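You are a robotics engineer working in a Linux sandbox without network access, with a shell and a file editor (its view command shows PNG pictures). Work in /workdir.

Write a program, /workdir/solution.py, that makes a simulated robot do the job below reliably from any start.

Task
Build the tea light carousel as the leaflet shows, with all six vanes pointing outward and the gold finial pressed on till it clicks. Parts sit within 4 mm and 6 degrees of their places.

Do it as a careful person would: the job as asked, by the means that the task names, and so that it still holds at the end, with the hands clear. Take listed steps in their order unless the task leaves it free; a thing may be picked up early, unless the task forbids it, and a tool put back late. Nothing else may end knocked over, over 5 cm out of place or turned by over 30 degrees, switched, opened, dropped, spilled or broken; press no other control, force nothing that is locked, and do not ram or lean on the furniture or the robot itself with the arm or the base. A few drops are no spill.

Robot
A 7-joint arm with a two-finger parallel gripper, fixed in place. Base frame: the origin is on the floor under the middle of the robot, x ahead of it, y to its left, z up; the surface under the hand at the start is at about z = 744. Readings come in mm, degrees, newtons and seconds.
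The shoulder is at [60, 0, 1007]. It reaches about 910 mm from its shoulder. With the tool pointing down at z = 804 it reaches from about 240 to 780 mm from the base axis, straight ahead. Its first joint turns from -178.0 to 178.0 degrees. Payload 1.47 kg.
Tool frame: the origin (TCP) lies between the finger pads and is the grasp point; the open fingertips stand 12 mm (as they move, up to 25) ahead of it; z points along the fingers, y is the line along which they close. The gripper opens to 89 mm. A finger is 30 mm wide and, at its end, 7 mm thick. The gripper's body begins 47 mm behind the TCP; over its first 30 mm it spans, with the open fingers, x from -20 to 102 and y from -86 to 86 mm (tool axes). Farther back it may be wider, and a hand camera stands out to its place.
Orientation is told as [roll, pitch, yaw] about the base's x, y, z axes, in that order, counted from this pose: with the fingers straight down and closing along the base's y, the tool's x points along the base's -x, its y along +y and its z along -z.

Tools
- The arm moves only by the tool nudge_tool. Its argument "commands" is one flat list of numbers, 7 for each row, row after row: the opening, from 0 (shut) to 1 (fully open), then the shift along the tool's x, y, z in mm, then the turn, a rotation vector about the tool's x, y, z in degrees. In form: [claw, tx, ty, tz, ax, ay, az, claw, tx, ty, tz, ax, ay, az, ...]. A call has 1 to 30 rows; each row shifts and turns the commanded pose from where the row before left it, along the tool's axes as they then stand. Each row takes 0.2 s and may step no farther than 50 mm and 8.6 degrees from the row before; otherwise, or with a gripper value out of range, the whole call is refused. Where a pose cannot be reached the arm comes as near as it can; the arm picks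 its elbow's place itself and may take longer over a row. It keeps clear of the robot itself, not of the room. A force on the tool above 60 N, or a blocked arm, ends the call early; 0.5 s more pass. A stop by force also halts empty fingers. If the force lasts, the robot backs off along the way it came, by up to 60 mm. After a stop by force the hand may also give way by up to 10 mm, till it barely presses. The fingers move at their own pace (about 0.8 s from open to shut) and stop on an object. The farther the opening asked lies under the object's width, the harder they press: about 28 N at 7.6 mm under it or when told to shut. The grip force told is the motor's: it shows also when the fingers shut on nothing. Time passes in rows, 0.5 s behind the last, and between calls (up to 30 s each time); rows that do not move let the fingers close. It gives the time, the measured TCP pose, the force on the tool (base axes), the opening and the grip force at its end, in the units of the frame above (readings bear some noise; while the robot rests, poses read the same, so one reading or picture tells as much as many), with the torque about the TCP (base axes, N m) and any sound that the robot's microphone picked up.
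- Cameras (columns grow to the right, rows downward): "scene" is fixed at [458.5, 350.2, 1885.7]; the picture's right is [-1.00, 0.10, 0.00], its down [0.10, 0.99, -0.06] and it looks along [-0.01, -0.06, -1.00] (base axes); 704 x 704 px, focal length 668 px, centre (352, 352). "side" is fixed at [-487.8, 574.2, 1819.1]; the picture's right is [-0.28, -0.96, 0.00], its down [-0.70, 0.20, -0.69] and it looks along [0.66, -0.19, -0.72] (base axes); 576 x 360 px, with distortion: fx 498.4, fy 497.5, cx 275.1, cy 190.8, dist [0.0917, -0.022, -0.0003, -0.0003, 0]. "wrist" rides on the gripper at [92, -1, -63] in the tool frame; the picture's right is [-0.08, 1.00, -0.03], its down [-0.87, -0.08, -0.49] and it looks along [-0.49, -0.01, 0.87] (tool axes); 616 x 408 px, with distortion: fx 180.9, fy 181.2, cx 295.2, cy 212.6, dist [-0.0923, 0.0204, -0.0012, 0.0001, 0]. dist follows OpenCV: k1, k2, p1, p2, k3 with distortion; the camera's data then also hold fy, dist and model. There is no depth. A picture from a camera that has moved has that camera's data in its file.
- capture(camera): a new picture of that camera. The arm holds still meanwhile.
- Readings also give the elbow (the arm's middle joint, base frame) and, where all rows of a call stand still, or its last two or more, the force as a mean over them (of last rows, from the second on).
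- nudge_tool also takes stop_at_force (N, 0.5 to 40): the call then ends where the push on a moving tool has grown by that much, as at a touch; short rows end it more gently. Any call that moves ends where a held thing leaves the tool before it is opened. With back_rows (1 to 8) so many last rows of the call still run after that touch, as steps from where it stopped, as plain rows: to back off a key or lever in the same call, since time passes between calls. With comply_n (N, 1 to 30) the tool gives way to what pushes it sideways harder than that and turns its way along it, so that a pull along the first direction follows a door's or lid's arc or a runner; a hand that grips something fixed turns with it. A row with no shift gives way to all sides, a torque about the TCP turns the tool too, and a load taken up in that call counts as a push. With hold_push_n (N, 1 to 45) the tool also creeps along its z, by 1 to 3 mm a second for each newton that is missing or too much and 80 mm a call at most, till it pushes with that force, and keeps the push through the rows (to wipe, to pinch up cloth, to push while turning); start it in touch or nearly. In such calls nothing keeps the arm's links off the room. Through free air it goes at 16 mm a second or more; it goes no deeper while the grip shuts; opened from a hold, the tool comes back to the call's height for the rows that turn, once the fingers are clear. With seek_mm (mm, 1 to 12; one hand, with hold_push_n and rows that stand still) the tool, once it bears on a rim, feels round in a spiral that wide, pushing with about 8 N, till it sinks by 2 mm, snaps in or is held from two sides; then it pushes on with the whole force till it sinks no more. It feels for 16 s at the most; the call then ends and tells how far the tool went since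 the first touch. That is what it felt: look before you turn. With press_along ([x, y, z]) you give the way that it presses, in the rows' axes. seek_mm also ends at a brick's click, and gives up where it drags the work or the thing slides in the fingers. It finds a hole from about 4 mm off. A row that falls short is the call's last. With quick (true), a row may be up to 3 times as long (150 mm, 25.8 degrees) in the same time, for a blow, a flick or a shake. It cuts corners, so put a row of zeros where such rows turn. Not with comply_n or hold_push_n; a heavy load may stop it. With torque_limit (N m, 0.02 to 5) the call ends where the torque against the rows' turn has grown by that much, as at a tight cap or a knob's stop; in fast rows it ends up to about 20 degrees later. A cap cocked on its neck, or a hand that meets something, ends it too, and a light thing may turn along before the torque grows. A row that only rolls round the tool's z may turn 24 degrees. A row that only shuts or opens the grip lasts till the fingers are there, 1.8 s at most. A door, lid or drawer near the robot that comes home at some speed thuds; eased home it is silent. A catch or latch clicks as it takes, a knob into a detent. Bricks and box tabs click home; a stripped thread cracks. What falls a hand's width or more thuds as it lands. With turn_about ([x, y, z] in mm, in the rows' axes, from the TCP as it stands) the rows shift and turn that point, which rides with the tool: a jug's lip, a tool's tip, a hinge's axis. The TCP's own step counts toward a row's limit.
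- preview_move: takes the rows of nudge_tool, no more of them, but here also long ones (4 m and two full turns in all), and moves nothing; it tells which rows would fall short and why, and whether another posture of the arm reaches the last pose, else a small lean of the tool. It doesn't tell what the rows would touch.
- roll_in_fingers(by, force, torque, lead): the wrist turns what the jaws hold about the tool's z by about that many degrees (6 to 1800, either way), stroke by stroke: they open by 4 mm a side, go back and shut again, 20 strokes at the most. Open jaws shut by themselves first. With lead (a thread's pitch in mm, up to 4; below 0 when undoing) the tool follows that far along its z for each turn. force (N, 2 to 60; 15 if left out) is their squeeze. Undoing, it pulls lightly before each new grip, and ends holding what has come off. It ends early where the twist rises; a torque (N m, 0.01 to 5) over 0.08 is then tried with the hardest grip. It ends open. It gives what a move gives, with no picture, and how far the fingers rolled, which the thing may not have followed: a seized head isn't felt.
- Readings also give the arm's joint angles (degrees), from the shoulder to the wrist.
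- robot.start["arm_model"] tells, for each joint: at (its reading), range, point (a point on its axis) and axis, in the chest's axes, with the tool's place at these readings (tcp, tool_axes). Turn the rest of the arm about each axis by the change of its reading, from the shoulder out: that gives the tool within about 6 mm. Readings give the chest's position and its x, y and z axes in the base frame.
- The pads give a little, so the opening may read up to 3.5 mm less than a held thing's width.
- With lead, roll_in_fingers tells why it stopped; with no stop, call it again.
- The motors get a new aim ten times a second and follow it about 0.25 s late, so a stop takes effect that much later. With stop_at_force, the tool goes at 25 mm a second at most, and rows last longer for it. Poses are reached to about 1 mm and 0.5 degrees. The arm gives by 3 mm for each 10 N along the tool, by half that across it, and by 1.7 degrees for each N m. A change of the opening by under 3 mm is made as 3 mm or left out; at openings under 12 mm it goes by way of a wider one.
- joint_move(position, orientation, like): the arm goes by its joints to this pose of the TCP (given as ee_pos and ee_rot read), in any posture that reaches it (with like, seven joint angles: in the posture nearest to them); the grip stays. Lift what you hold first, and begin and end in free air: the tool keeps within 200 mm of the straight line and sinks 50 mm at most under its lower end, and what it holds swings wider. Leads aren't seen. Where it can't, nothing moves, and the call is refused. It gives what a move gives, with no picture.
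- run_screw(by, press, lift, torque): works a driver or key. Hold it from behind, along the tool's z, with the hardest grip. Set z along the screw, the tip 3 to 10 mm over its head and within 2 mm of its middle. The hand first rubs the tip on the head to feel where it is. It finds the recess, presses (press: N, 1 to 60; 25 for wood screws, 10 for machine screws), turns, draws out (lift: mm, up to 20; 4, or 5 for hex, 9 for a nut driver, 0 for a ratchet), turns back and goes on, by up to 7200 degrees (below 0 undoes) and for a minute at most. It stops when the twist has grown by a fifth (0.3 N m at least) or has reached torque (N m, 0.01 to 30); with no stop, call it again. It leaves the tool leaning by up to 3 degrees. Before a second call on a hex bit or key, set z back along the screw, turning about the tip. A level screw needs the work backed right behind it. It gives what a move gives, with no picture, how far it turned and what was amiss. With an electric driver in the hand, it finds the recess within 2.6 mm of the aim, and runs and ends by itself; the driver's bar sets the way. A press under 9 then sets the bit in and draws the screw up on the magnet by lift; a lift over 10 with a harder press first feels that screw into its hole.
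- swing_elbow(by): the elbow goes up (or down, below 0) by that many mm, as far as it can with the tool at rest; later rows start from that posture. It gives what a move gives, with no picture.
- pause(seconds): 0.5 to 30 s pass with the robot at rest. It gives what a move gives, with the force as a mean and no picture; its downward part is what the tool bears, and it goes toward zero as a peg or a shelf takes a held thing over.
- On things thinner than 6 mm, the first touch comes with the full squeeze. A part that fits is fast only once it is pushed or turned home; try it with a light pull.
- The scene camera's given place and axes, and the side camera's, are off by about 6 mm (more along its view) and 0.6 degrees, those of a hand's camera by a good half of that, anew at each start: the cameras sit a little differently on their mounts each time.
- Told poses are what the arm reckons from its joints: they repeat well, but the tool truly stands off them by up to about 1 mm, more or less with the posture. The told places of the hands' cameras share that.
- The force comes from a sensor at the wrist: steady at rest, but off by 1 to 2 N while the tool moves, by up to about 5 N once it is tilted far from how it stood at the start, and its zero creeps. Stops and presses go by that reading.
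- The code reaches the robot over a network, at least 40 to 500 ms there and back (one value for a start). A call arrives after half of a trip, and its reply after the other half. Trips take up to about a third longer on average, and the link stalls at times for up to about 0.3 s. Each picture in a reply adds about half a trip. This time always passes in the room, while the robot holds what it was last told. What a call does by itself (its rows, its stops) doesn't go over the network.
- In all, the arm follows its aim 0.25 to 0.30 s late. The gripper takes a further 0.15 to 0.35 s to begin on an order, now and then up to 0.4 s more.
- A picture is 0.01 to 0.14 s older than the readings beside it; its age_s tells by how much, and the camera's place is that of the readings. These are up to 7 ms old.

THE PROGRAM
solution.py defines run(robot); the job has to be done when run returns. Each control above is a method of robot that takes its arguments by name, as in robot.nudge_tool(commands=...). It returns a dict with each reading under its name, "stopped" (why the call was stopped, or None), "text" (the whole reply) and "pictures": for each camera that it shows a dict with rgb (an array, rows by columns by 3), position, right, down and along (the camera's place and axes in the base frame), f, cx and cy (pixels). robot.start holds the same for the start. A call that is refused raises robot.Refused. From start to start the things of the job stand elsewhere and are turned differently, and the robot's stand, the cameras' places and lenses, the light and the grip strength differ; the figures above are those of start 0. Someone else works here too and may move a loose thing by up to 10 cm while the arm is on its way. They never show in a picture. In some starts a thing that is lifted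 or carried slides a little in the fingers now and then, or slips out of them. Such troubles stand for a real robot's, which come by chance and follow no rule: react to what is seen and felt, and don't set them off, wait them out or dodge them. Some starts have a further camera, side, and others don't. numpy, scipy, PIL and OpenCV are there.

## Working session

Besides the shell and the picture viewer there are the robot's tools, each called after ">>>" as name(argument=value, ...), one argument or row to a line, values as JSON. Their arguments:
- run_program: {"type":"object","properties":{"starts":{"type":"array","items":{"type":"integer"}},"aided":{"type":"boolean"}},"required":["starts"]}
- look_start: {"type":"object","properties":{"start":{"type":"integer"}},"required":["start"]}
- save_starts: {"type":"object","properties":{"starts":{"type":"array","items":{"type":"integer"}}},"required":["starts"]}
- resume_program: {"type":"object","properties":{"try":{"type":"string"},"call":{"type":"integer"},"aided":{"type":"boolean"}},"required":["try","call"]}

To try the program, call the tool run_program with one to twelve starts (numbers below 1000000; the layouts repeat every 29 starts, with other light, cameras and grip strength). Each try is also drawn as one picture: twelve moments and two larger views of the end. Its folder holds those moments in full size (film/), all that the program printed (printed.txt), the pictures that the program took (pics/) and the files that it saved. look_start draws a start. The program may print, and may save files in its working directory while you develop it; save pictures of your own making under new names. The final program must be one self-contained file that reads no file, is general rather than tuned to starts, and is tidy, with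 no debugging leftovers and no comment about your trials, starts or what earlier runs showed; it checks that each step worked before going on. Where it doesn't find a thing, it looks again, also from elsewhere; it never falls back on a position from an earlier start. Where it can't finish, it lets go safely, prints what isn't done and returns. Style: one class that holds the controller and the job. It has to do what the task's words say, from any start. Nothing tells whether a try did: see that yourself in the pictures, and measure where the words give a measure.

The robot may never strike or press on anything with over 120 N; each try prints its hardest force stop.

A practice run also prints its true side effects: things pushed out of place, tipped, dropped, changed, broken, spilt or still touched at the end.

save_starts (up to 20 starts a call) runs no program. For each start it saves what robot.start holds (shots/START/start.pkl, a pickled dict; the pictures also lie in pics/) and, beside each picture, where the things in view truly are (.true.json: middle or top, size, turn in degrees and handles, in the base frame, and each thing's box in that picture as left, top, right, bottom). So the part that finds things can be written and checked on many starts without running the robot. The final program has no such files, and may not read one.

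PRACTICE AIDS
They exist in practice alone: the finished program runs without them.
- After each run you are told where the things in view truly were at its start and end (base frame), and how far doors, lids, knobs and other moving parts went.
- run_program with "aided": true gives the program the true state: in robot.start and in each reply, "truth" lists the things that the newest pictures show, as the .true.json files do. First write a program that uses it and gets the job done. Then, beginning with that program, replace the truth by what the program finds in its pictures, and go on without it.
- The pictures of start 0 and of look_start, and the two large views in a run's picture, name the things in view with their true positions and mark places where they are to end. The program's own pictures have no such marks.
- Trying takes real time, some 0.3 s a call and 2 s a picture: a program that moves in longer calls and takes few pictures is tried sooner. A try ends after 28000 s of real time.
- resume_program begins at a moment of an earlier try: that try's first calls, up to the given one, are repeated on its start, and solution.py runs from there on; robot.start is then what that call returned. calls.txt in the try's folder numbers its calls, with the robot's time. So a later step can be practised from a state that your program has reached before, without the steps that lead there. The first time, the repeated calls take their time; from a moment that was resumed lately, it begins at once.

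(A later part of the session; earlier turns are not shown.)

```bash
cd /workdir && cat dev/job3.py
```

```text
    # ---- Planning ----

    @cached_property
    def grasps_of_vanes(self):
        return vane_grasps(self.kinds["vane"].shape)

    def grasps(self, name, pose):
        return self.grasps_of_vanes if name == "vane" else round_grasps(name, self.scale, pose.R[2, 2])

    def free_swings(self, vane):
        """The swinging grasps that push a vane into nothing. An upright one stands in a hole and cannot swing."""
        grasps = swinging_grasps(vane.kind.shape, vane.pose) if vane.pose.R[2, 2] < 0.98 else ()
        return [grasp for grasp in grasps if self.intrusion(vane, vane.pose @ grasp.swing) < 1]

    def seat_pose(self, name, slot):
        seat = STEPS[name]
        turned = Pose(R=rz(360 * slot / self.kinds[name].count))
        return self.the(seat.bearer).pose @ turned @ Pose(self.scale * np.array([seat.orbit, 0, seat.height]))

    def free_slots(self, name):
        return sorted(set(range(self.kinds[name].count)) - {thing.slot for thing in self.all(name)})

    @staticmethod
    def spins(name, grasp):
        """The grasp, turned about the part's axis in all the ways that come to the same."""
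        return [grasp._replace(pose=Pose(R=rz(a)) @ grasp.pose) for a in range(0, 360, 15 if name in ROUND else 360)]

    def plan_placing(self, name, grasp, least=1.0):
        """The cost, slot and tool pose of the best way to seat a part held by that grasp.

        Far slots go first, while there is room, and no peg of the turntable is left on the far side."""
        ways, options = [], []
        for slot, spun in product(self.free_slots(name), self.spins(name, grasp)):
            seat = self.seat_pose(name, slot)
            pose, outward = seat.raised(grasp.short) @ spun.pose, unit(seat.p - self.arm.shoulder)
            cost = -(seat.p - self.the(STEPS[name].bearer).pose.p) @ (outward * [1, 1, 0]) / 10
            if name == "turntable":
                cost = (wrap(azimuth_of((pose @ grasp.pose.inv()).R[:, 0]) - azimuth_of(outward) - 45, 90) / 12) ** 2
            ways.append((slot, pose))
            options.append((pose, grasp.width + RELEASE, cost))
        cost, index = self.choose(options, lift=STEPS[name].depth * self.scale + 40, least=least)
        return (cost, *ways[index]) if index is not None else (cost, None, None)

    def plan_picking(self, thing, for_seating=True):
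        """The cost and the grasp of the best way to pick a thing up, so that it can also be seated if asked."""
        grasps = [grasp for grasp in self.grasps(thing.name, thing.pose) if grasp.firm or not for_seating]
        if thing.name == "vane" and not for_seating:
            grasps += self.free_swings(thing)
        ways = [(number, spun) for number, grasp in enumerate(grasps) for spun in self.spins(thing.name, grasp)]
        poses = [thing.pose @ grasp.pose for _, grasp in ways]
        costs = [grasp.cost + apart(pose, self.tool)[1] / 300 for pose, (_, grasp) in zip(poses, ways)]

        @lru_cache(maxsize=None)
        def placing(number):
            return self.plan_placing(thing.name, grasps[number])[0] if for_seating else 0

        cost, index = self.choose([(pose, grasp.opening, cost) for pose, (_, grasp), cost in zip(poses, ways, costs)],
                                  thing, further=lambda index: placing(ways[index][0]))
        return cost, None if index is None else ways[index][1]

    # ---- Handling ----

    def approach(self, thing, for_seating):
        """Brings the open fingers over a thing and looks at it from two places.

        Gives the grasp (None if there is none), whether it allows seating, and the pictures."""
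        views = []
        while True:
            for direct in (True, False) if for_seating else (False,):
                grasp = self.plan_picking(thing, direct)[1]
                if grasp:
                    break
            if grasp:
                over, self.opening = above(thing.pose @ grasp.pose, 65), grasp.opening
                distance, angle = apart(over, self.tool)
            if views and (not grasp or distance < 20 and angle < 8):
                return grasp, direct, views
            if len(views) > 2:
                self.travel(over)
                return grasp, direct, views
            if not grasp:
                over = self.viewpoint(thing.middle, 190, azimuth_of(thing.middle - self.arm.shoulder), -25)
                if not over:
                    raise Trouble(f"the {thing.name} cannot be reached")
            if not views:
                views.append(self.look_from_beside(over))
            self.travel(over)
            views.append(self.look())
            if not self.recognise(thing, views):
                self.miss(thing)
            self.check_neighbours(thing, views[-1])

    def grip(self, thing, grasp, views):
        """Comes down on a thing, looks once more and shuts the fingers on it."""
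        self.glide(above(thing.pose @ grasp.pose, 65), above(thing.pose @ grasp.pose, 20), pace=15)
        views, tilt = views[-2:] + [self.look()], {"vane": 2.5, "spindle": 0.7}.get(thing.name, 0.1)
        result = fit(views, thing.kind.shape, thing.pose, [2, 2, 0.8, tilt, tilt, 2], self.blockers(thing))
        if result.supports[-1] < 0.2:
            self.miss(thing)
        thing.move_to(result.pose)
        pose = thing.pose @ grasp.pose
        if not self.feel((above(pose, 16), 4), (above(pose, 4), 4), (pose, 1.5)):
            if apart(pose, self.tool)[0] > 3.5:
                raise Trouble(f"the fingers met something on their way to the {thing.name}")
        for opening in grasp.width + GENTLY if thing.name == "tea light" else [0]:
            self.set_fingers(opening)
            if opening < grasp.width and self.reply["grip_force"] > 1.2:
                break
        least = min(grasp.width / 2, 6) if thing.name == "vane" else grasp.width - 7
        if not least < self.width < grasp.width + 3.5 or self.reply["grip_force"] < 1.2:
            self.set_fingers(grasp.opening)
            raise Trouble(f"the fingers missed the {thing.name}")

    def pick(self, thing, grasp, views):
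        self.grip(thing, grasp, views)
        if grasp.swing:
            thing.move_to(thing.pose @ grasp.swing)
            grasp = grasp._replace(width=self.width)
        self.held, self.grasp, self.in_hand, self.hold = thing, grasp, self.tool.inv() @ thing.pose, None
        if thing.name == "vane" and 8 < self.width < 2.1 * STEM_HALF * self.scale:
            self.in_hand = squared(self.in_hand)
        self.look_at_hold()
        if thing.name == "spindle" and thing.pose.R[2, 2] > 0.9:
            self.feel((self.aim.shifted((SPINDLE_FOOT + 3) * thing.pose.R[:, 2]), 4), force=15)
        self.glide(*self.way_out(), pace=6)

    def way_out(self):
        """Waypoints that lift the held part. From under the turntable or the vanes it is drawn out sideways."""
        load = self.in_hand(self.held.kind.shape.edges[::3, 0])
        built = [thing for thing in self.things if thing.bearer or thing.riders]
        roofs = [thing for thing in built if thing.name in ("turntable", "vane") and thing.pose.p[2] > self.held.middle[2]]

        def is_open(pose):
            return all(roof.distance(pose(load), np.zeros(len(load)), 8) >= 8 for roof in roofs)

        def scraping(way):
            poses = [pose for a, b in zip([self.aim, *way], way) for pose in between(a, b, 4)]
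            points = np.array([pose(load) for pose in poses])
            gaps = [solid.distance(thing.pose.inv()(points)).min(1) for thing in built for solid in thing.kind.shape.solids]
            gaps += [self.gaps(pose, self.joints, self.width) for pose in poses]
            return (np.minimum(np.concatenate(gaps) - 4, 0) ** 2).sum() + len(poses)

        ways = []
        for height, azimuth in () if is_open(self.aim) else product((45, 30, 20, 12, 5), range(0, 360, 20)):
            start = self.aim.raised(height)
            ends = [pose for pose in between(start, start.shifted(200 * toward(azimuth)), 10) if is_open(pose)]
            if ends and self.straight(start, ends[0]):
                ways.append([start, ends[0], ends[0].raised(45 - height)])
        return min(ways, key=scraping, default=[self.aim.raised(45)])

    def let_go(self, opening, rise):
        self.held = None
        self.set_fingers(opening)
        self.glide(above(self.aim, 15), above(self.aim, rise), pace=12)

    def carrying(self, target, like):
        """The tool pose that brings the held part to a target; a round part stays turned as in the pose like."""
        if self.held.name in ROUND:
            R = target.R.T @ like.R @ self.in_hand.R
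            target = target @ Pose(R=rz(azimuth_of([R[0, 0] + R[1, 1], R[1, 0] - R[0, 1]])))
        return target @ self.in_hand.inv()

    def bring_alongside(self, goal):
        """Carries the load close over the table to the carousel's side, turned as for a goal, if such a way is clear.

        It is lifted high only there, well away from the table's edge and from the end of the reach."""
        spots = self.the("base").pose.p + 230 * toward(np.arange(0, 360, 15))
        outward, heading = (spots - self.arm.shoulder)[:, :2], azimuth_of(goal.p - self.arm.shoulder)
        axes = [rz(azimuth_of(way) - heading) @ goal.R for way in outward]
        costs = np.linalg.norm(spots - self.aim.p, axis=1) / 100 + (np.linalg.norm(outward, axis=1) / 100 - 5.4) ** 2
        for height in HEIGHTS[1:3]:
            start = self.rise(self.aim, self.joints, height)[-1][1]
            postures, awkward = self.arm.solve(spots + height * UP, axes)
            for index in np.argsort(costs + awkward)[:10]:
                if np.isfinite(awkward[index]) and self.is_clear(self.sweep(start, postures[index]), 20):
                    self.travel(Pose(spots[index], axes[index]).raised(height))
                    return
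        self.report('NOT ALONGSIDE')  #D

    def place(self):
        """Seats the held part and checks that it sits there."""
        thing, seat = self.held, STEPS[self.held.name]
        bearer, depth = self.the(seat.bearer), seat.depth * self.scale
        held_as = self.grasp._replace(pose=self.in_hand.inv(), short=self.grasp.short + 1)
        _, slot, planned = self.plan_placing(thing.name, held_as, least=0.1)
        if planned is None:
            raise Trouble(f"there is no room to seat the {thing.name} as it is held")

        def over(height, aside=(0, 0)):
            return beside(self.carrying(self.seat_pose(thing.name, slot) @ Pose(height * UP), planned), *aside)

        if bearer.name != "base":
            self.bring_alongside(over(depth + 40))
        self.travel(over(depth + 40))
        for asides in SEARCH:
            views = []
            for pose in list(self.lookouts(bearer, over(depth + 40))):
                self.glide(over(depth + 40), pose, pace=25)
                views.append(self.look_at_hold())
            self.measure_bearer(bearer, views)
            self.glide(over(depth + 40), pace=25)
            if not self.feel((over(depth + 7), 5), force=6):
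                raise Trouble(f"the {thing.name} met something over its seat")
            self.measure_bearer(bearer, views + [self.look_at_hold()])
            if any(self.insert(partial(over, aside=aside), depth) for aside in asides):
                break
        else:
            raise Trouble(f"the {thing.name} did not go in")
        seated, left = over(0) @ self.in_hand, (self.tool.p - over(0).p)[2]
        self.let_go(self.grasp.width + RELEASE, depth + 40)
        self.check_seat(thing, seated, left)

    def insert(self, over, depth):
        """Lowers the held part by feel, slowly at the mouth and at the bottom. Tells whether it went in."""
        def left():
            return (self.tool.p - over(0).p)[2]

        end = self.grasp.short or -2
        legs = [(over(depth + 3), 2), (over(max(depth - 5, end)), 1.2)]
        if depth > end + 15:
            legs.append((over(end + 6), 5))
        if not self.feel(*legs, (over(end), 1.5)) and end + 4.5 < left() < depth - 2:
            self.feel((over(end), 1.5), force=9)
        enough = 3 if self.held.name == "vane" else max(0.62 * depth, min(depth - 10, 25), self.grasp.short + 2)
        if left() < enough:
            return True
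        self.glide(self.aim.raised(3), over(depth + 4), pace=8)
        return False

    def check_seat(self, thing, seated, left):
        """Looks whether a part that was let go so far above its seat now sits there; if not, it stays a loose one."""
        bearer = self.the(STEPS[thing.name].bearer)
        thing.move_to(seated.raised(max(left, 0)))
        views = [self.look(), self.look_from_beside(self.aim)]
        if bearer.name in ("turntable", "hub"):
            bearer.riders.append(thing)
            try:
                self.measure_bearer(bearer, views)
            finally:
                bearer.riders.remove(thing)
            seats = [self.seat_pose(thing.name, slot) for slot in self.free_slots(thing.name)]
            seated = min(seats, key=lambda seat: apart(seat, thing.pose)[0])
        fits = [fit(views, thing.kind.shape, seated.raised(height), [1.5, 1.5, 1.5, 4, 4, 4], self.blockers(thing))
                for height in np.arange(0, max(left, 0) + 4, 3)]
        result = best((each.support - 0.01 * (each.pose.p - seated.p)[2], each) for each in fits)[1]
        thing.move_to(result.pose)
        self.report("  seat", result.support, (seated.inv() @ result.pose).p, turn_of(seated.R.T @ result.pose.R))  #D
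        if result.support > 0.3:
            self.count_as_built(thing)

    def slot_under(self, thing):
        """The free slot that a part is in line with, the seat's pose and the part's height over it."""
        for slot in self.free_slots(thing.name):
            seat = self.seat_pose(thing.name, slot)
            if thing.name in ROUND:
                seat = seat @ Pose(R=rz(azimuth_of(seat.R.T @ thing.pose.R[:, 0])))
            off, tilt = seat.inv()(thing.pose.p), apart(seat, thing.pose)[1]
            if np.hypot(*off[:2]) < 4 and off[2] > -4 and tilt < 12:
                return slot, seat, off[2] + 0.3 * tilt * (thing.name == "tea light")
        return None, None, np.inf

    def count_as_built(self, thing):
        """Counts a part as built in if it sits in a free slot. Tells whether it does."""
        slot, seat, height = self.slot_under(thing)
        if height < (0.75 * STEPS["finial"].depth if thing.name == "finial" else 3.4):
            thing.move_to(seat)
            thing.bearer, thing.slot = self.the(STEPS[thing.name].bearer), slot
            thing.bearer.riders.append(thing)
        return thing.bearer is not None

    def push_home(self, thing, grasp, views):
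        """Grips a part that sticks part way in its seat and pushes it down; a pull might take its bearer along."""
        seat = self.slot_under(thing)[1]
        self.grip(thing, grasp, views)
        self.feel((self.aim.raised((seat.p - thing.pose.p)[2] - 2), 1.2), force=10)
        self.let_go(grasp.width + RELEASE, 60)
< truncated lines 278-326 >
...p):
            upright = min(self.spins(thing.name, grasp), key=lambda spun: (rest @ spun.pose).R[2, 2])
            return [(place @ kind.centred(rest) @ upright.pose).raised(2) for place in places]

        for offered, rest in ways if places else ():
            easiest = min(self.grasps(thing.name, rest),
                          key=lambda grasp: grasp.cost + 12 * tool_poses(rest, grasp)[0].R[2, 2])
            later, poses = tool_poses(rest, easiest), tool_poses(offered, self.grasp._replace(pose=self.in_hand.inv()))
            costs = self.arm.solve([pose.p for pose in later], [pose.R for pose in later])[1] + np.arange(len(later)) / 100
            index = self.choose([(pose, opening, cost) for pose, cost in zip(poses, costs)],
                                further=lambda index: min(self.choose([(later[index], easiest.opening, 0)])[0], 30))[1]
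            if index is not None:
                break
        else:
            raise Trouble(f"there is no room to put the {thing.name} down")
        self.travel(poses[index].raised(65))
        self.feel((poses[index].raised(8), 5), (poses[index].raised(-2), 1.5), force=3)
        thing.move_to(places[index] @ kind.centred(rest))
        self.let_go(opening, 65)

    def pushes(self, thing):
        """Pushes for which a part has room, each with the pose that it leads to; the most promising first.

        None leads out toward the end of the reach. A vane that is pushed at an end only goes along its length."""
        axis, scored = azimuth_of(thing.pose.R[:, 2 if thing.name in ROUND else 0]), []
        farthest = max(np.linalg.norm(thing.pose.p - self.arm.shoulder) - 5, EASY_REACH)
        for angle in range(0, 360, 15):
            way = drift = toward(axis + angle)
            if thing.name == "vane" and abs(wrap(angle, 180)) < 40:
                drift = toward(axis) * (toward(axis) @ way) ** 3
            for length in (54, 108, 162) if angle % 180 == 0 else [54]:
                poses = between(thing.pose, thing.pose.shifted(length * drift), 18)
                intrusion, end = max(self.intrusion(thing, pose) for pose in poses), poses[-1]
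                distance = np.linalg.norm(end.p - self.arm.shoulder)
                cost = length / 10 + intrusion + (distance / 100 - 5.5) ** 2
                cost += 2 * self.failures * self.chance.random() - self.room_around(thing, end.p[None]).min() / 3
                if intrusion < 15 and distance < farthest:
                    scored.append((cost, (length * way, end)))
        return [push for _, push in sorted(scored, key=lambda each: each[0])]

    def can_grip_at(self, thing, pose):
        was = thing.pose
        thing.move_to(pose)
        grasp = self.plan_picking(thing, False)[1]
        thing.move_to(was)
        return grasp is not None

    def plan_pushing(self, thing, shift):
        """Where the shut fingertips come down behind a part and where they end, if they have room.

        They aim at a vane's stem, which stands highest."""
        target, heading = thing.pose([5, 0, 0]) if thing.name == "vane" else thing.middle, azimuth_of(shift)
        frame, ends, options = Pose(target * [1, 1, 0], rz(heading)), [], []
        x, y, z = (frame.inv() @ thing.pose)(thing.kind.shape.edges[:, 0]).T
        for aside, turned in product((-9, 0, 9), range(0, 360, 45)):
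            rear = x[np.abs(y - aside) < 15].min()
            height = max(z[(np.abs(y - aside) < 15) & (x < rear + 8)].mean() - 8, z.min() + 3, self.level + 3)
            for lean, back in product((20, 0, -15, -30, -45), (12, 25, 45)):
                tip = frame @ Pose([rear - back, aside, height + abs(lean) / 4], hand(turned, lean))
                start = tip @ Pose(-tip_ahead(0) * UP)
                options.append((start, abs(aside) / 4 + abs(lean) / 10 + abs(wrap(turned - 90, 180)) / 20 + back / 20))
                ends.append(start.shifted(shift + (back - 7) * unit(shift)))

        def on_the_way(index):
            return max(self.choose([(pose, 0, 0)], thing)[0] for pose in between(options[index][0], ends[index], 25))

        at_end = self.arm.solve([end.p for end in ends], [end.R for end in ends])[1]
        options = [(start, 0, cost + more) for (start, cost), more in zip(options, at_end)]
        index = self.choose(options, further=on_the_way)[1]
        return None if index is None else (options[index][0], ends[index])

    def best_push(self, thing):
        """The first push that can be made and frees the part, or else the first that can be made."""
        paths = []
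        for shift, pose in self.pushes(thing):
            if path := self.plan_pushing(thing, shift):
                if self.can_grip_at(thing, pose):
                    self.result = pose  #D
                    return path
                self.result = self.result if paths else pose  #D
                paths.append(path)
        if not paths:
            raise Trouble(f"the {thing.name} cannot be reached")
        return paths[0]

    def push_clear(self, thing):
        """Pushes a part that cannot be gripped where it lies to a better place, and finds it again."""
        (start, end), self.opening = self.best_push(thing), 0
        self.travel(start.raised(65))
        if self.feel((start.raised(20), 5), (start, 2.5)):
            self.feel((end, 4), force=8)
        self.glide(self.aim.shifted(8 * unit(start.p - end.p)), self.aim.raised(65), pace=12, exactly=False)
        self.things.remove(thing)
        self.survey([thing.name])

    def press_finial(self):
        """Presses the finial's ball with the shut fingertips, harder and harder, until it clicks."""
        finial = self.the("finial")
        ball = finial.pose([0, 0, (FINIAL_TOP - BALL_RADIUS) * self.scale])
        outward = azimuth_of(ball - self.arm.shoulder)
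        options = []
        for turned, lean in product(range(0, 360, 15), (0, 8, -8)):
            pose = Pose(ball, hand(outward + turned, lean)) @ Pose(-(tip_ahead(0) + BALL_RADIUS * self.scale) * UP)
            options.append((pose, 0, abs(wrap(turned, 180)) / 20 + abs(lean) / 4 + apart(pose, self.tool)[1] / 200))
        index = self.choose(options, finial)[1]
        if index is None:
            raise Trouble("the finial cannot be reached")
        pose, self.opening = options[index][0], 0
        self.travel(pose.raised(35))
        if self.feel((pose.raised(5), 5), (pose.raised(-6), 1.2), force=3):
            raise Trouble("the finial is not on the hub")
        for force in (10, 18, 26, 34, 40, 45):
            if not self.clicked:
                self.follow([self.aim] * 6, hold_push_n=force, press_along=(-UP @ self.aim.R).tolist())
        self.follow([self.aim.raised(by) for by in (10, 20, 30, 45, 45, 45)])
        self.aim = self.tool
        if not self.clicked:
            raise Trouble("the finial did not click")

    def spindle_lean(self):
        """Where the hub stands off the base's axis, by a look from two sides."""
        base, hub, views = self.the("base"), self.the("hub"), []
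        outward = azimuth_of(base.pose.p - self.arm.shoulder)
        for turned in (-60, 60):
            self.travel(self.viewpoint(hub.middle, 220, outward + turned, -10) or self.aim)
            views.append(self.look())
        for bearer in (base, hub):
            self.measure_bearer(bearer, views)
        self.report("  lean", hub.pose.p - base.pose.p)  #D
        return (hub.pose.p - base.pose.p) * [1, 1, 0]

    def straighten(self, off):
        """Closes the fingers loosely round the finial's ball, a little beyond the base's axis, to right the spindle."""
        finial, width = self.the("finial"), 2 * BALL_RADIUS * self.scale + 1
        ball = [*self.the("base").pose.p[:2], finial.pose.p[2] + (FINIAL_TOP - BALL_RADIUS) * self.scale] - off / 4
        options = [(Pose(ball, hand(azimuth_of(off) + 90 + turned, lean)) @ Pose((5 - tip_ahead(width)) * UP), width + 18,
                    abs(wrap(turned, 180)) / 5 + abs(lean) / 5) for turned, lean in product(range(0, 360, 15), (0, 10, -10))]
        index = self.choose(options, finial, least=4)[1]
        if index is None:
            raise Trouble("the finial cannot be reached")
        pose, self.opening, _ = options[index]
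        self.travel(pose.raised(45))
        if not self.feel((pose.raised(20), 5), (pose, 2.5), force=3):
            raise Trouble("the fingers met something on their way to the finial")
        for opening in (width + 8, width + 4, width):
            self.set_fingers(opening)
        self.let_go(width + 10, 45)

    def finish(self):
        """Rights the spindle, which the first vanes tip in its socket, and looks whether all parts are still in place."""
        leans = [self.spindle_lean()]
        while np.linalg.norm(leans[-1]) > 1 + 0.5 * len(leans):
            if len(leans) > 3:
                raise Trouble("the spindle still leans")
            self.straighten(sum(leans))
            leans.append(self.spindle_lean())
        self.survey([])
        self.finished = not self.next_part()

    def turn_needed(self, name, point):
        """The least turn of a part's bearer that brings a free slot round toward a point."""
        axis = self.the(STEPS[name].bearer).pose.p
        return min((wrap(azimuth_of(point - axis) - azimuth_of(self.seat_pose(name, slot).p - axis))
                    for slot in self.free_slots(name)), key=abs)

    def turn_bearer(self, name, angle):
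        """Turns the turntable by a tree or the hub by a vane, by 50 degrees at most."""
        bearer = self.the(STEPS[name].bearer)
        rider = min((thing for thing in bearer.riders if thing.name == name), key=self.reach_to)
        grasp, _, views = self.approach(rider, False)
        if not grasp:
            raise Trouble(f"the {bearer.name} cannot be turned")
        self.grip(rider, grasp, views)
        hold, angles = bearer.pose.inv() @ self.aim, np.linspace(0, np.clip(angle, -50, 50), 20)
        self.follow([bearer.pose @ Pose(R=rz(a)) @ hold for a in angles], stop_at_force=8)
        bearer.move_to(self.aim @ hold.inv())
        self.let_go(grasp.width + RELEASE, 65)

    # ---- The job ----

    def reach_to(self, thing):
        return np.linalg.norm(thing.middle - self.arm.shoulder)

    def off_base(self, thing):
        base = self.the("base")
        return np.hypot(*(thing.middle - base.middle)[:2]) - base.kind.shape.radius

    def within_reach(self, name):
        """Whether a free slot can be reached with one of the usual grasps."""
        grasps = sorted((grasp for grasp in self.grasps(name, Pose()) if grasp.firm), key=lambda grasp: grasp.cost)
        return any(np.isfinite(self.plan_placing(name, grasp)[0]) for grasp in grasps[:20])

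    def build_in(self, name):
        """Brings one part of that name nearer to its place.

        One on or next to the carousel goes first. Far vanes go before near ones, as the fan will bar the way to them."""
        if self.held:
            return self.place() if self.grasp.firm else self.put_down()
        if len(self.all(name)) < self.kinds[name].count and self.failures < 2 or not self.loose(name):
            raise Trouble(f"a {name} was not found")
        order = -1 if name == "vane" else 1
        loose = sorted(self.loose(name), key=lambda thing: (min(self.off_base(thing), 70), order * self.reach_to(thing)))
        astray = self.off_base(loose[0]) < 0
        can_turn = name in ("tree", "vane") and len(loose) < len(self.all(name))
        if can_turn and not astray and not self.within_reach(name):
            return self.turn_bearer(name, self.turn_needed(name, self.arm.shoulder))
        thing = loose[0 if astray else max(self.failures - 1, 0) % len(loose)]
        grasp, direct, views = self.approach(thing, True)
        if self.count_as_built(thing):
            return None
        if not grasp:
            under_vanes = can_turn and name == "vane" and self.off_base(thing) < 60
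            angle = self.turn_needed(name, thing.pose.p) if under_vanes else 0
            return self.turn_bearer(name, angle) if abs(angle) > 12 else self.push_clear(thing)
        if name != "tea light" and self.slot_under(thing)[2] < STEPS[name].depth * self.scale - 2:
            return self.push_home(thing, grasp, views)
        self.pick(thing, grasp, views)
        return self.place() if direct else self.put_down()

    def next_part(self):
        return next(filter(self.free_slots, STEPS), None)

    def next_step(self):
        """The words for the first step that is not done, and its action."""
        if not self.calibrated:
            return "finding the base", self.prepare
        if not self.free_slots("finial") and not self.clicked:
            return "pressing the finial on", self.press_finial
        if name := self.next_part():
            return f"{name} ({len(self.free_slots(name))} to go)", partial(self.build_in, name)
        return None if self.finished else ("setting the spindle upright", self.finish)

    def prepare(self):
        self.things = []
        self.survey(TALL)
        self.check_tall_things()
        self.calibrate()
        self.things = self.all("base")
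        self.survey(self.kinds)
        self.check_tall_things()
        self.calibrated = True

    def check_tall_things(self):
        """The arm does not come down before it knows what stands in its way, unless that cannot be found at all."""
        for name in TALL if self.failures < 4 else ():
            self.the(name)

    def recover(self):
        """Draws the hand back, puts down what it holds and looks at the table afresh."""
        with suppress(*TROUBLES):
            self.feel((above(self.aim, 50), 5), force=12)
        if self.held:
            with suppress(*TROUBLES):
                self.put_down()
        if self.calibrated and not self.held:
            with suppress(*TROUBLES):
                self.survey([self.next_part() or "base"])

    def withdraw(self):
        """Lowers what is still held till it touches, lets go and parks the arm."""
        if self.held:
            with suppress(*TROUBLES):
                self.feel((self.aim.raised(self.level - self.aim.p[2]), 3), force=3)
                self.let_go(self.grasp.opening, 65)
        for pose in self.parking_places():
            with suppress(*TROUBLES):
                return self.travel(pose)

    def run(self):
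        tries, failures = Counter(), Counter()
        while step := self.next_step():
            words, action = step
            tries[words] += 1
            self.failures = failures[words]
            if tries[words] + failures[words] > TRIES:
                print(f"Not done: {words} and the steps after it.")
                break
            try:
                action()
            except TROUBLES as trouble:
                print(f"{words}: {trouble}.")
                self.failures = failures[words] = failures[words] + 1
                self.recover()
        self.withdraw()
```

```bash
cd /workdir && ls runs/043_start55 | head; ls runs/043_start55/pics | awk -F_ '$1>=470 && $1<=610' | tr '\n' ' '; echo; sed -n '484,492p;586,594p' runs/043_start55/calls.txt | cut -c1-250; cat dev/tl.py | head -70
```

```text
calls.txt
film
film.png
log.pkl
pics
printed.txt
solution.py
start.pkl
471_wrist.json 471_wrist.png 473_wrist.json 473_wrist.png 476_wrist.json 476_wrist.png 485_wrist.json 485_wrist.png 487_wrist.json 487_wrist.png 490_wrist.json 490_wrist.png 494_wrist.json 494_wrist.png 497_wrist.json 497_wrist.png 508_wrist.json 508_wrist.png 512_wrist.json 512_wrist.png 514_wrist.json 514_wrist.png 517_wrist.json 517_wrist.png 529_wrist.json 529_wrist.png 533_wrist.json 533_wrist.png 535_wrist.json 535_wrist.png 537_wrist.json 537_wrist.png 546_scene.json 546_scene.png 551_wrist.json 551_wrist.png 554_wrist.json 554_wrist.png 556_wrist.json 556_wrist.png 559_wrist.json 559_wrist.png 567_wrist.json 567_wrist.png 569_wrist.json 569_wrist.png 573_wrist.json 573_wrist.png 577_wrist.json 577_wrist.png 580_wrist.json 580_wrist.png 584_wrist.json 584_wrist.png 587_wrist.json 587_wrist.png 589_wrist.json 589_wrist.png 592_wrist.json 592_wrist.png 604_wrist.json 604_wrist.png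 607_wrist.json 607_wrist.png 609_wrist.json 609_wrist.png 
484 885.9 s capture
485 891.0 s nudge_tool
486 891.2 s capture
487 893.4 s nudge_tool
488 894.8 s nudge_tool
489 896.3 s nudge_tool
490 899.0 s nudge_tool
491 901.8 s nudge_tool
492 904.4 s joint_move
586 1082.7 s capture
587 1087.2 s nudge_tool
588 1087.3 s capture
589 1089.5 s nudge_tool
590 1090.8 s nudge_tool
591 1092.1 s nudge_tool
592 1094.9 s nudge_tool
593 1096.7 s nudge_tool
594 1098.3 s joint_move
import sys,pickle,json
sys.path.insert(0,'/workdir/dev')
from mont import mont
import mk
open('/tmp/prod.py','w').write(mk.prod());exec(compile(mk.prod(),'/tmp/prod.py','exec'))
np.set_printoptions(suppress=True,precision=2,linewidth=200)
def rect(v,o,a,b,ra,rb,k=4,grid=10,gain=1):
    A,Bb=np.meshgrid(np.arange(ra[0],ra[1],1/k),np.arange(rb[1],rb[0],-1/k))
    px=v.project(o+A[...,None]*a+Bb[...,None]*b).astype(np.float32)
    im=cv2.remap(v.rgb,px[...,0],px[...,1],cv2.INTER_CUBIC)
    im=(255*(np.clip(im,0,255)/255)**gain).astype(np.uint8)[:,:,::-1].copy()
    for x in range(int(np.ceil(ra[0]/grid))*grid,ra[1],grid):
        for y in range(int(np.ceil(rb[0]/grid))*grid,rb[1],grid):
            cv2.circle(im,(int((x-ra[0])*k),int((rb[1]-y)*k)),1,(255,255,0) if x and y else (255,0,255),-1)
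    st=grid*int(np.ceil(35/(grid*k)))
    for x in range(int(np.ceil(ra[0]/st))*st,ra[1],st): cv2.putText(im,str(x),(int((x-ra[0])*k)-8,im.shape[0]-3),0,0.35,(0,255,255))
    for y in range(int(np.ceil(rb[0]/st))*st,rb[1],st): cv2.putText(im,str(y),(0,int((rb[1]-y)*k)+4),0,0.35,(0,255,255))
    return im
def V(d): return View(list(d['pictures'].values())[0])
import glob
exec(open('/workdir/dev/dbg.py').read())
_mt=View.measure_tint;_tc={}
def _m(s):
    k=s.rgb[::50,::50].tobytes()
    if k not in _tc: _tc[k]=_mt(s)
    return _tc[k]*float(os.environ.get('TINT',1))
View.measure_tint=_m
class Run:
    def __init__(s,n):
        s.d=sorted(glob.glob('/workdir/runs/%03d_start%s'%(n if isinstance(n,tuple) else (n,'*'))))[-1];s.L={}
        with open(s.d+'/log.pkl','rb') as f:
            try:
                while 1: e=pickle.load(f);s.L[e['n']]=e
            except EOFError: pass
        s.start=pickle.load(open(s.d+'/start.pkl','rb'));s.n=0
        s.files=[f for f in sorted(glob.glob(s.d+'/pics/*.png'),key=lambda f:int(f.split('/')[-1].split('_')[0]))][-len(s.L):]
    def at(s,n,when='before',cls=None):
        e=s.L[n];j=(cls or Dbg)(s);j.restore(e[when]);s.n=n
        f=f"{s.d}/pics/{n:03d}_{e['cam']}.png"
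        if not os.path.exists(f) or e['cam']=='scene' or np.abs(np.array(json.load(open(f[:-3]+'json'))['position'])-e['pic']['position']).max()>0.11: F=[x for x in sorted(glob.glob(s.d+'/pics/*_%s.png'%e['cam']),key=lambda f:int(f.split('/')[-1].split('_')[0]))];K=[k for k,x in s.L.items() if x['cam']==e['cam']];f=F[-len(K):][K.index(n)]
        v=View(dict(e['pic'],rgb=cv2.imread(f)[:,:,::-1]),j.tint);told=v.pose
        v=v.moved(v.pose@U(e['before']['mounts'][e['cam']]));v.told=told;v.robot=[(gripper_shape(round(j.width)),j.tool)]
        return j,v
def overlay(v,items,c,half,size=460,gain=0.8):
    k=size/(2*half);c=np.array(c,float);M=np.array([[k,0,size/2-k*c[0]],[0,k,size/2-k*c[1]]])
    im=cv2.warpAffine(v.rgb,M,(size,size),flags=cv2.INTER_CUBIC);im=(255*(np.clip(im,0,255)/255)**gain).astype(np.uint8)[:,:,::-1].copy()
    for i,(sh,p) in enumerate(items):
        for q in (v.project(p(sh.edges[sh.seen_edges(p,v,items[:i]+items[i+1:]),0]))@M[:,:2].T+M[:,2]).round().astype(int):
            if (q>=0).all() and (q<size-1).all(): im[q[1],q[0]:q[0]+2]=(255,255,0)
    return im
def show(r,ns,size=400,cols=4,when='after',what=None,mm=None):
    R=Run(r);ims=[]
    for n in ns:
        j,v=R.at(n,when);items=[(t.kind.shape,j.tool@j.in_hand if t is j.held else t.pose) for t in j.things]+v.robot
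        T=[t for t in j.things if t.name==what] if what else j.things
        if R.L[n]['cam']=='scene' and not what: c,half=v.size/2,v.size[0]/2
        else:
            pt=(j.tool@j.in_hand).p if j.held and not what else min(T,key=lambda t:np.linalg.norm(t.middle-j.tool([0,0,50]))).middle
            c,half=v.project(pt),min((mm or 55)*v.pixels_per_mm(pt),300)
        im=overlay(v,items,c,half,size);cv2.putText(im,str(n),(3,14),0,0.5,(0,255,255));ims.append(im)
    cv2.imwrite('/workdir/v/a.png',mont(ims,min(cols,len(ims))))
COL=dict(table=(40,70,40),green=(0,255,0),red=(0,0,255),wood=(255,128,0),brown=(128,0,128),gold=(0,255,255),white=(255,255,255),grey=(90,90,90))
def lab(v): return np.array(list(COL.values()),np.uint8)[np.dstack([v.paints[k] for k in COL]).argmax(2)]
def built(j,upto,tt=0,hb=0,skip=None):
    base=j.the('base');out=azimuth_of(base.pose.p-j.arm.shoulder)
    for name in STEPS:
        for slot in j.free_slots(name):
            if name==upto and (skip is None or slot==skip): continue
            p=j.seat_pose(name,slot)
            if name in('turntable','hub'): p=Pose(p.p,rz(out+(tt if name=='turntable' else hb)))
```

```bash
cd /workdir && grep -n "def vane_grasps" -A62 dev/*.py | cut -d- -f3- | cut -c1-140 | head -130
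```

```text
dev/shapes.py:161:def vane_grasps(shape):
    """Grasps on a vane's stem or peg that miss the rest of it.

    The firm ones lie on the stem's flats, from above. From below, only those that lean far can turn the vane over."""
    stem, peg, blade = skin(shape.solids[:1], 1.0), skin(shape.solids[1:2], 1.0), skin(shape.solids[2:], 2.0)
    neck, grasps = blade[:, 0].min(), []
    ways = [*product((0, 180), (0, 6, 12), range(-40, 41, 10), (-1, 0.5, 2, 3.5), [neck - 17.5]),
            *product((0, 180), (20, 30, 42), range(-30, 31, 10), (2, 3.5, 5, 6.5), (neck - 17.5, neck - 13)),
            *product((0, 180), (52, 62, 70, 80), range(-30, 31, 10), (-0.5, 1, 2.5, 4, 5.5), (neck - 17.5, neck - 11.5)),
            *product([0], (180, 187), (-48, -55, -62), range(-13, -7), [neck - 10]),
            *product((0, 180), [180], range(-30, 31, 15), range(-6, 3, 2), [neck - 17.5]),
            *product((90, 270), range(135, 226, 15), [0], (-7.5, -9), [0])]
    for side, roll, lean, depth, along in ways:
        part, rest, askew = (peg, stem, 0) if side % 180 else (stem, np.vstack([peg, blade]), abs(wrap(roll, 90)))
        tip = Pose(R=rx(roll)) @ Pose([along, 0, -depth], hand(side, lean))
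        part, rest = tip.inv()(part), tip.inv()(rest)
        width, slack = np.ptp(part[:, 1]), 1.5 if askew > 15 else 0
        held = part[(np.abs(part[:, 0]) < 15) & (part[:, 2] < -2.2 * slack), 1]
        area = min((held > width / 2 - 1.5).sum(), (held < 1.5 - width / 2).sum())
        in_the_way = (np.abs(rest[:, 0]) < 16.5) & (rest[:, 2] < 0.5) & (np.abs(rest[:, 1]) > width / 2 + slack)
        if area > (45 if slack else 28) and not in_the_way.any():
            cost = 300 / area + 0.06 * askew + (lean / 35) ** 2 + (side > 0) + 20 * (roll > 90 and lean > -45)
            firm = roll < 15 and area > 90
            grasps.append(Grasp(tip @ Pose(-tip_ahead(width) * UP), width, width + 7, 0, cost, firm))
    return grasps


def swinging_grasps(shape, pose):
    """Grasps with level jaws aslant across a lying vane's stem, for where the hand cannot come in line with it."""
    points, spot, grasps = pose(shape.edges[:, 0]), pose([7, 0, 0]), []

    def span(tip):
        x, y, z = tip.inv()(points).T
        return np.percentile(y[(np.abs(x) < 17) & (z < 1)], [0, 100])

    for side, swing, lean, deepest in product((0, 180), range(-45, 46, 15), range(-45, 46, 15), (3, 6)):
        sin, cos = abs(np.sin(np.radians(lean))), np.cos(np.radians(lean))
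        depth = np.clip(spot[2] - points[:, 2].min() - 2, 3, deepest + 12 * sin)
        inward = min(depth / max(2 * sin, 1e-6), 15)
        in_line, aslant = (Pose(spot, hand(azimuth_of(pose.R[:, 0]) + side + turned, lean))
                           @ Pose([np.sign(lean) * (inward - 15), 0, (depth - inward * sin) / cos]) for turned in (0, swing))
        in_line, aslant = (tip @ Pose([0, span(tip).mean(), 0]) for tip in (in_line, aslant))
        width, opening = np.ptp(span(in_line)), np.ptp(span(aslant)) + 8
        if opening < 72:
            cost, tip = 28 - deepest + abs(swing) / 10 + (lean / 35) ** 2, pose.inv() @ aslant
            grasps.append(Grasp(tip @ Pose(-tip_ahead(width) * UP), width, opening, 0, cost, False,
                                tip @ in_line.inv() @ pose))
    return grasps


def squared(vane):
    """A vane's pose in the tool frame once the pads have turned its stem flat between them."""
    flat, pivot = np.abs(vane.R[1]).argmax(), vane([14, 0, 0])
    swing = np.cross(vane.R[:, flat] * np.sign(vane.R[1, flat]), [0, 1, 0])
    return Pose(pivot * [1, 0, 1], turn(unit(swing) * np.degrees(np.arcsin(np.linalg.norm(swing))))) @ vane.shifted(-pivot)


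class Thing:
    """A thing on the table. Once built in, it has a bearer and a slot on it."""

    def __init__(self, kind, pose):
        self.kind, self.name = kind, kind.name
        self.seen_close = False
```

```bash
cd /workdir && dev/x "
R=Run((43,55))
print([n for n in R.L if 476<=n<=610])
show((43,55),[482,484,486,505,586,588,556,537],size=400,cols=4,what='vane',mm=50)
"; sed -n 1,160p dev/shapes.py | grep -n -i -A22 "def vane"
```

```text
[479, 482, 484, 486, 495, 500, 503, 505, 508, 516, 518, 521, 525, 528, 532, 535, 537, 540, 551, 554, 556, 559, 567, 569, 572, 576, 579, 583, 586, 588, 596, 599, 602, 606, 609]
```

View /workdir/v/a.png

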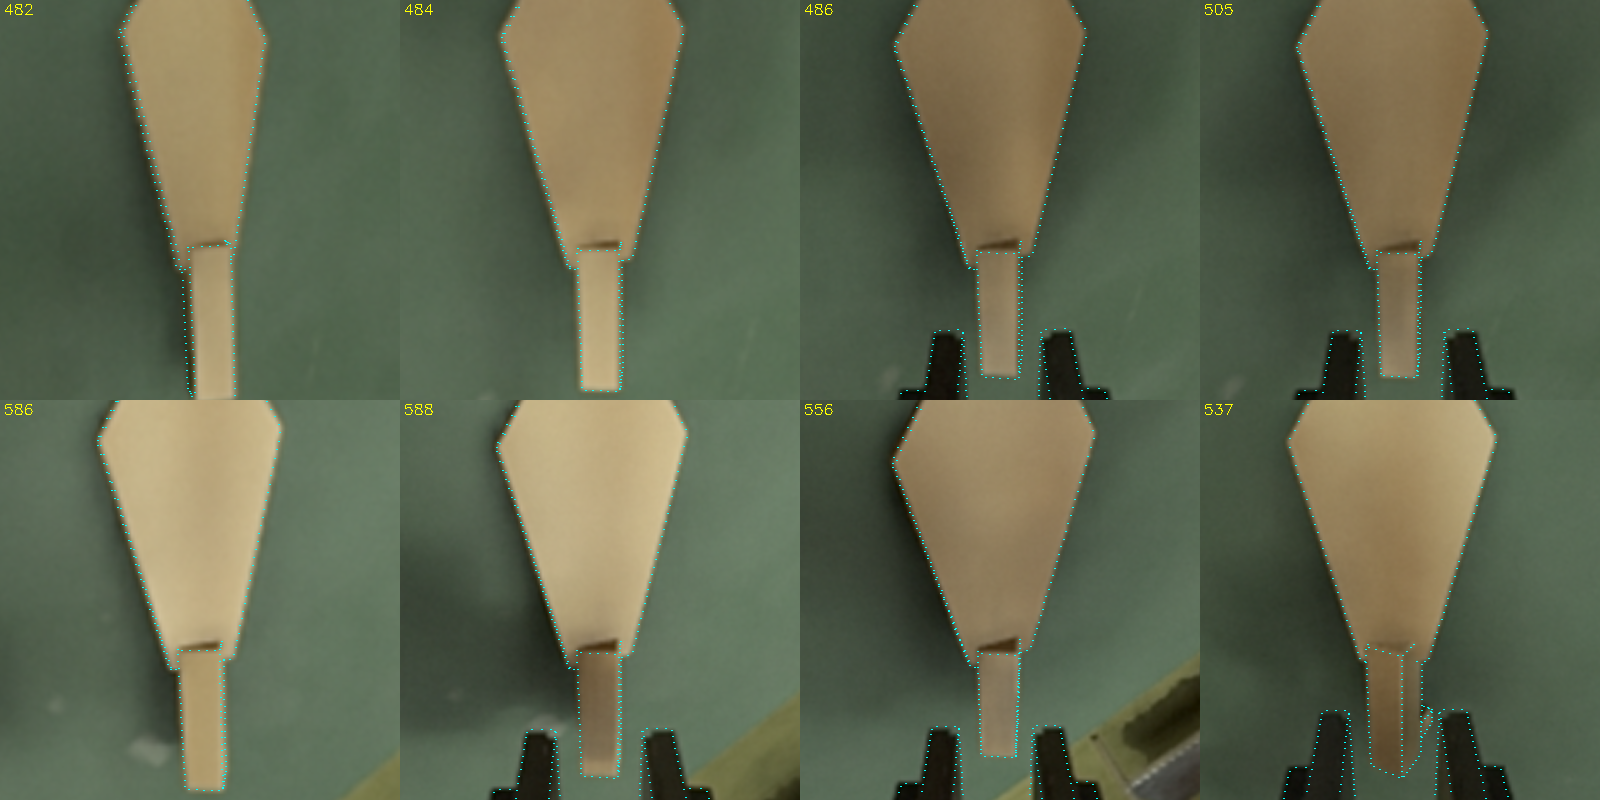

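```bash
cd /workdir && grep -c "fingers missed the vane" runs/0[2-4]*/printed.txt | grep -v ":0"; echo; grep -l "fingers missed" runs/0[2-4]*/printed.txt | wc -l; grep -h "fingers missed" runs/0[2-4]*/printed.txt | sed 's/.*: //' | sort | uniq -c; ls -d runs/0[2-4]* | wc -l; cat dev/dbg.py
```

```text
runs/021_start11/printed.txt:1
runs/021_start12/printed.txt:1
runs/021_start8/printed.txt:2
runs/022_start19/printed.txt:8
runs/035_start73/printed.txt:1
runs/036_start91/printed.txt:1
runs/038_start106/printed.txt:1
runs/039_start121/printed.txt:1
runs/043_start55/printed.txt:2

14
      1 RES   FAIL the fingers missed the vane
      1 the fingers missed the finial.
     10 the fingers missed the tea light.
      1 the fingers missed the turntable.
     17 the fingers missed the vane.
179
import pickle, time, os, traceback
np.set_printoptions(suppress=True, precision=2, linewidth=200)
TROUBLES = (Trouble,); UPTO = None; TRIES = 18; SKIP = (); DROPS = {}; NEAR = (40, 160); CHANCE = {}; LATE = 0.2; FLIP = {}; FUSE = {}
def P(p): return None if p is None else (p.p, p.R)
def U(p): return None if p is None else Pose(*p)
class Counting:
    def __init__(s, r): s.r, s.n, s.start, s.Refused = r, 0, r.start, r.Refused; s.fuse = None; s.width = 0
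    def __getattr__(s, name):
        def f(**k):
            cut = False
            if name == 'nudge_tool' and s.fuse is not None:
                rows = np.reshape(k['commands'], (-1, 7)); mv = np.cumsum(np.abs(rows[:, 1:]).max(1) > 0.01)
                if mv[-1] > s.fuse:
                    i = int(np.argmax(mv > s.fuse)); rows = np.vstack([rows[:i + 2], rows[[0] * 6] * [1, 0, 0, 0, 0, 0, 0]]); rows[i:i + 4, 0] = min(1, (s.width + 9) / 88.8)
                    rows = rows[:30]; k = dict(commands=rows.ravel().tolist()); s.fuse = None; cut = True
                else: s.fuse -= mv[-1]
            try:
                d = getattr(s.r, name)(**k); s.width = d.get('gripper_width', s.width)
                if cut: d['stopped'] = 'SIMDROP z %.0f' % (d['ee_pos'][2] - 744)
            except s.Refused as e: print('  REFUSED', s.n, name, str(e)[:200]); raise
            s.n += 1
            if name == 'joint_move' and np.abs(np.array(k['position']) - d['ee_pos']).max() > 3: print('  JM', s.n, np.array(k['position']), np.array(k['orientation']), np.array(k['like']), d['text'][:400].replace('\n', ' | '))
            if name == 'capture': s.pic = d['pictures'][k['camera']]
            else:
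                snd = [l for l in d['text'].split('\n') if 'sound' in l or 'heard' in l or 'click' in l]
                if d['stopped'] or snd: print('  !', s.n, (d['stopped'] or '').replace('the force on the tool changed by as much as was asked', 'touch').split('; the commanded')[0], snd, d['ft_force'])
            return d
        return f
class Dbg(Carousel):
    log = []
    def report(s, *a): print(s.robot.n, '%.0fs' % s.reply['time'], *[round(float(x), 3 if abs(x - 0.96) < 0.05 else 2) if isinstance(x, float) else x for x in a])
    def state(s):
        T = s.things
        return dict(scale=s.scale, level=s.level, table=s.table, mounts={k: P(v) for k, v in s.mounts.items()}, camera=P(s.camera), aim=P(s.aim), opening=s.opening,
            things=[(t.name, P(t.pose), t.seen_close, T.index(t.bearer) if t.bearer else None, t.slot) for t in T], in_hand=P(s.in_hand), held=T.index(s.held) if s.held else None,
            grasp=s.grasp and (P(s.grasp[0]), *s.grasp[1:6]), tool=P(s.tool), width=s.width, joints=s.joints)
    def restore(s, d):
        s.scale, s.level, s.table, s.opening = d['scale'], d['level'], d['table'], d['opening']
        s.mounts = {k: U(v) for k, v in d['mounts'].items()}; s.camera, s.aim, s.in_hand = U(d['camera']), U(d['aim']), U(d['in_hand'])
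        s.kinds = make_kinds(s.scale); s.things = [Thing(s.kinds[n], U(p)) for n, p, *_ in d['things']]
        for t, (_, _, c, b, sl) in zip(s.things, d['things']):
            t.seen_close, t.slot = c, sl
            if b is not None: t.bearer = s.things[b]; t.bearer.riders.append(t)
        s.held = None if d['held'] is None else s.things[d['held']]
        s.grasp = d['grasp'] and Grasp(U(d['grasp'][0]), *d['grasp'][1:])
        s.tool, s.width, s.joints = U(d['tool']), d['width'], d['joints']
    pending = None
    def flush(s):
        if s.pending:
            s.pending['after'] = s.state()
            with open('log.pkl', 'ab') as f: pickle.dump(s.pending, f)
        s.pending = None
    def look(s, camera='wrist'):
        s.flush(); v = super().look(camera)
        s.pending = dict(n=s.robot.n, cam=camera, pic={k: x for k, x in s.robot.pic.items() if k != 'rgb'}, before=s.state(), by=traceback.extract_stack()[-2].name)
        return v
    def follow(s, path, **o):
        s.flush()
        if s.drop and s.held:
            d = [np.hypot(*((p @ s.in_hand)(s.held.kind.shape.middle) - s.the('base').pose.p)[:2]) for p in path]
            if min(d) < s.drop:
                k = int(np.argmax(np.array(d) < s.drop)); s.drop = 0; super().follow(path[:k + 1]); was = s.opening
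                s.opening = s.width + 8; super().follow([s.aim]); s.opening = was; super().follow([s.aim]); s.report('SIMDROP', d[k], s.aim.p[2] - s.level)
                return False
        return super().follow(path, **o)
    drop = 0; placed = Counter()
    def place(s):
        s.placed[s.held.name] += 1
        if s.placed[s.held.name] in DROPS.get(s.held.name, ()): s.drop = np.random.default_rng(int(s.level * 100) + s.robot.n).uniform(*NEAR)
        return super().place()
    rng = None
    def pick(s, t, *a):
        s.rng = s.rng or np.random.default_rng(int(s.level * 1e4)); s.arm_drop = t is not s.flip and s.rng.random() < CHANCE.get(t.name, CHANCE.get('', 0)) / (1 + 4 * s.failures)
        return super().pick(t, *a)
    arm_drop = False
    def let_go(s, *a): s.robot.fuse = None; return super().let_go(*a)
    def insert(s, *a): s.robot.fuse = None; return super().insert(*a)
    def recover(s): s.robot.fuse = None; s.arm_drop = False; return super().recover()
    def turn_bearer(s, *a): s.report('TURN', *a); return super().turn_bearer(*a)
    def lookouts(s, *a):
        if s.drop: s.drop = 1e3
        return super().lookouts(*a)
    def feel(s, *l, **o):
        r = super().feel(*l, **o); s.report('  feel', r, 'off', s.tool.p - l[-1][0].p, 'F', s.reply['ft_force']); return r
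    def set_fingers(s, o):
        super().set_fingers(o); s.report('  fingers', float(o), s.width, s.reply['grip_force'], 'F', s.reply['ft_force'])
    def travel(s, goal):
        super().travel(goal); q = s.arm.solve(goal.p, goal.R)[0][0]
        if np.abs(s.joints - q)[3:].max() > 25: s.report('  travel', s.joints.round(), 'planned', q.round())
    def free_slots(s, name): return [] if name in SKIP else super().free_slots(name)
    def recognise(s, t, v, **k):
        p = t.pose; r = super().recognise(t, v, **k)
        if not k or not r: s.report('  recognise', t.name, k, r, float(s.score), t.pose.p.round(), t.pose.p - p.p, float(t.pose.R[2, 2]))
        return r
    def look_at_hold(s):
        p, h = s.in_hand, s.hold; s.gain = ()
        if s.arm_drop: s.arm_drop = False; s.robot.fuse = int(s.rng.uniform(30, 55) if s.rng.random() < LATE else s.rng.uniform(*FUSE.get(s.held.name, (3, 30))))
        try: return super().look_at_hold()
        finally:
            r = bool(h) and s.hold is not h
            if r or apart(p, s.in_hand)[0] > 0.5 or apart(p, s.in_hand)[1] > 1 or s.gain and s.gain[1] < 0.45: s.report('  inhand', r, s.in_hand.p - p.p, turn_of(s.in_hand.R @ p.R.T), *s.gain)
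    def measure_bearer(s, b, *a, **k):
        p = b.pose
        try: return super().measure_bearer(b, *a, **k)
        finally: s.report('  bearer', b.pose.p - p.p, turn_of(b.pose.R @ p.R.T), 'tilt', b.pose.R[:2, 2] * 57.3, s.gain)
    def plan_picking(s, t, *a, **k):
        t0 = time.process_time(); c, g = (np.inf, None) if t is s.flip and a[0] else super().plan_picking(t, *a, **k)
        R = g and (t.pose @ g.pose).R
        s.report('  plan', *a, float(c), *(('az %.0f' % azimuth_of(R[:, 0]), 'z', R[:, 2], 'gc %.1f' % g.cost, 'SWING %.0f' % np.linalg.norm(turn_of(g.swing.R)) if g.swing else '') if g else ()), 'cpu %.1f' % (time.process_time() - t0)); return c, g
    def calibrate(s):
        super().calibrate(); s.report('calibrated', s.scale, s.level, s.the('base').pose.p, azimuth_of(s.the('base').pose.R[:, 0]), *[np.r_[m.p, turn_of(m.R)] for m in s.mounts.values()])
    def sight_base(s, *a):
        r = super().sight_base(*a); s.report('  sight', r.support, r.pose.p, turn_of(r.pose.R)); return r
    def build_in(s, name):
        s.report('=====', name)
        if name == UPTO: raise SystemExit
        return super().build_in(name)
    def push_clear(s, t): s.report('DRAG', t.pose.p); return super().push_clear(t)
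    def put_down(s):
        s.report('PUTDOWN'); t = s.held; side = t is s.flip and int(s.level * 1000) % 3 == 0
        if side: s.ways_to_put_down = lambda k: Carousel.ways_to_put_down(k)[-1:]
        try: super().put_down()
        except Trouble as e: print('   pd:', e); raise
        if t is s.flip:
            s.flip = None; s.report('FLIPPED', side); s.__dict__.pop('ways_to_put_down', None); s.things.remove(t); raise Trouble('test')
    flip = None
    def approach(s, t, *a):
        if FLIP.pop(t.name, 0): s.flip = t
        return super().approach(t, *a)
    def which_way_up(s, k, p, v):
        r = super().which_way_up(k, p, v)
        if s.flip: r = r @ resting(2 * k.shape.middle[2], 180)
        elif apart(r, p)[1] > 90: s.report('OTHERWAY', k.name, float(r.R[2, 2]))
        return r
    def count_as_built(s, t):
        r = super().count_as_built(t); by = traceback.extract_stack()[-2].name
        if r != (by == 'check_seat'): s.report('ADOPT', by, r)
        return r
    def survey(s, *a):
        super().survey(*a); s.report('survey', {k.name: k.count - len(s.all(k.name)) for k in s.kinds.values() if k.count != len(s.all(k.name))})
def run(robot):
    pickle.dump(dict(robot.start), open('start.pkl', 'wb')); j = Dbg(Counting(robot)); t0 = time.time()
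    try: j.run()
    except (Exception, SystemExit): traceback.print_exc(limit=-3, file=__import__('sys').stdout)
    j.flush(); print('END', j.next_step() and j.next_step()[0], 'cpu', round(time.process_time()), 'real', round(time.time() - t0)); print(' \n' * 1500)
```

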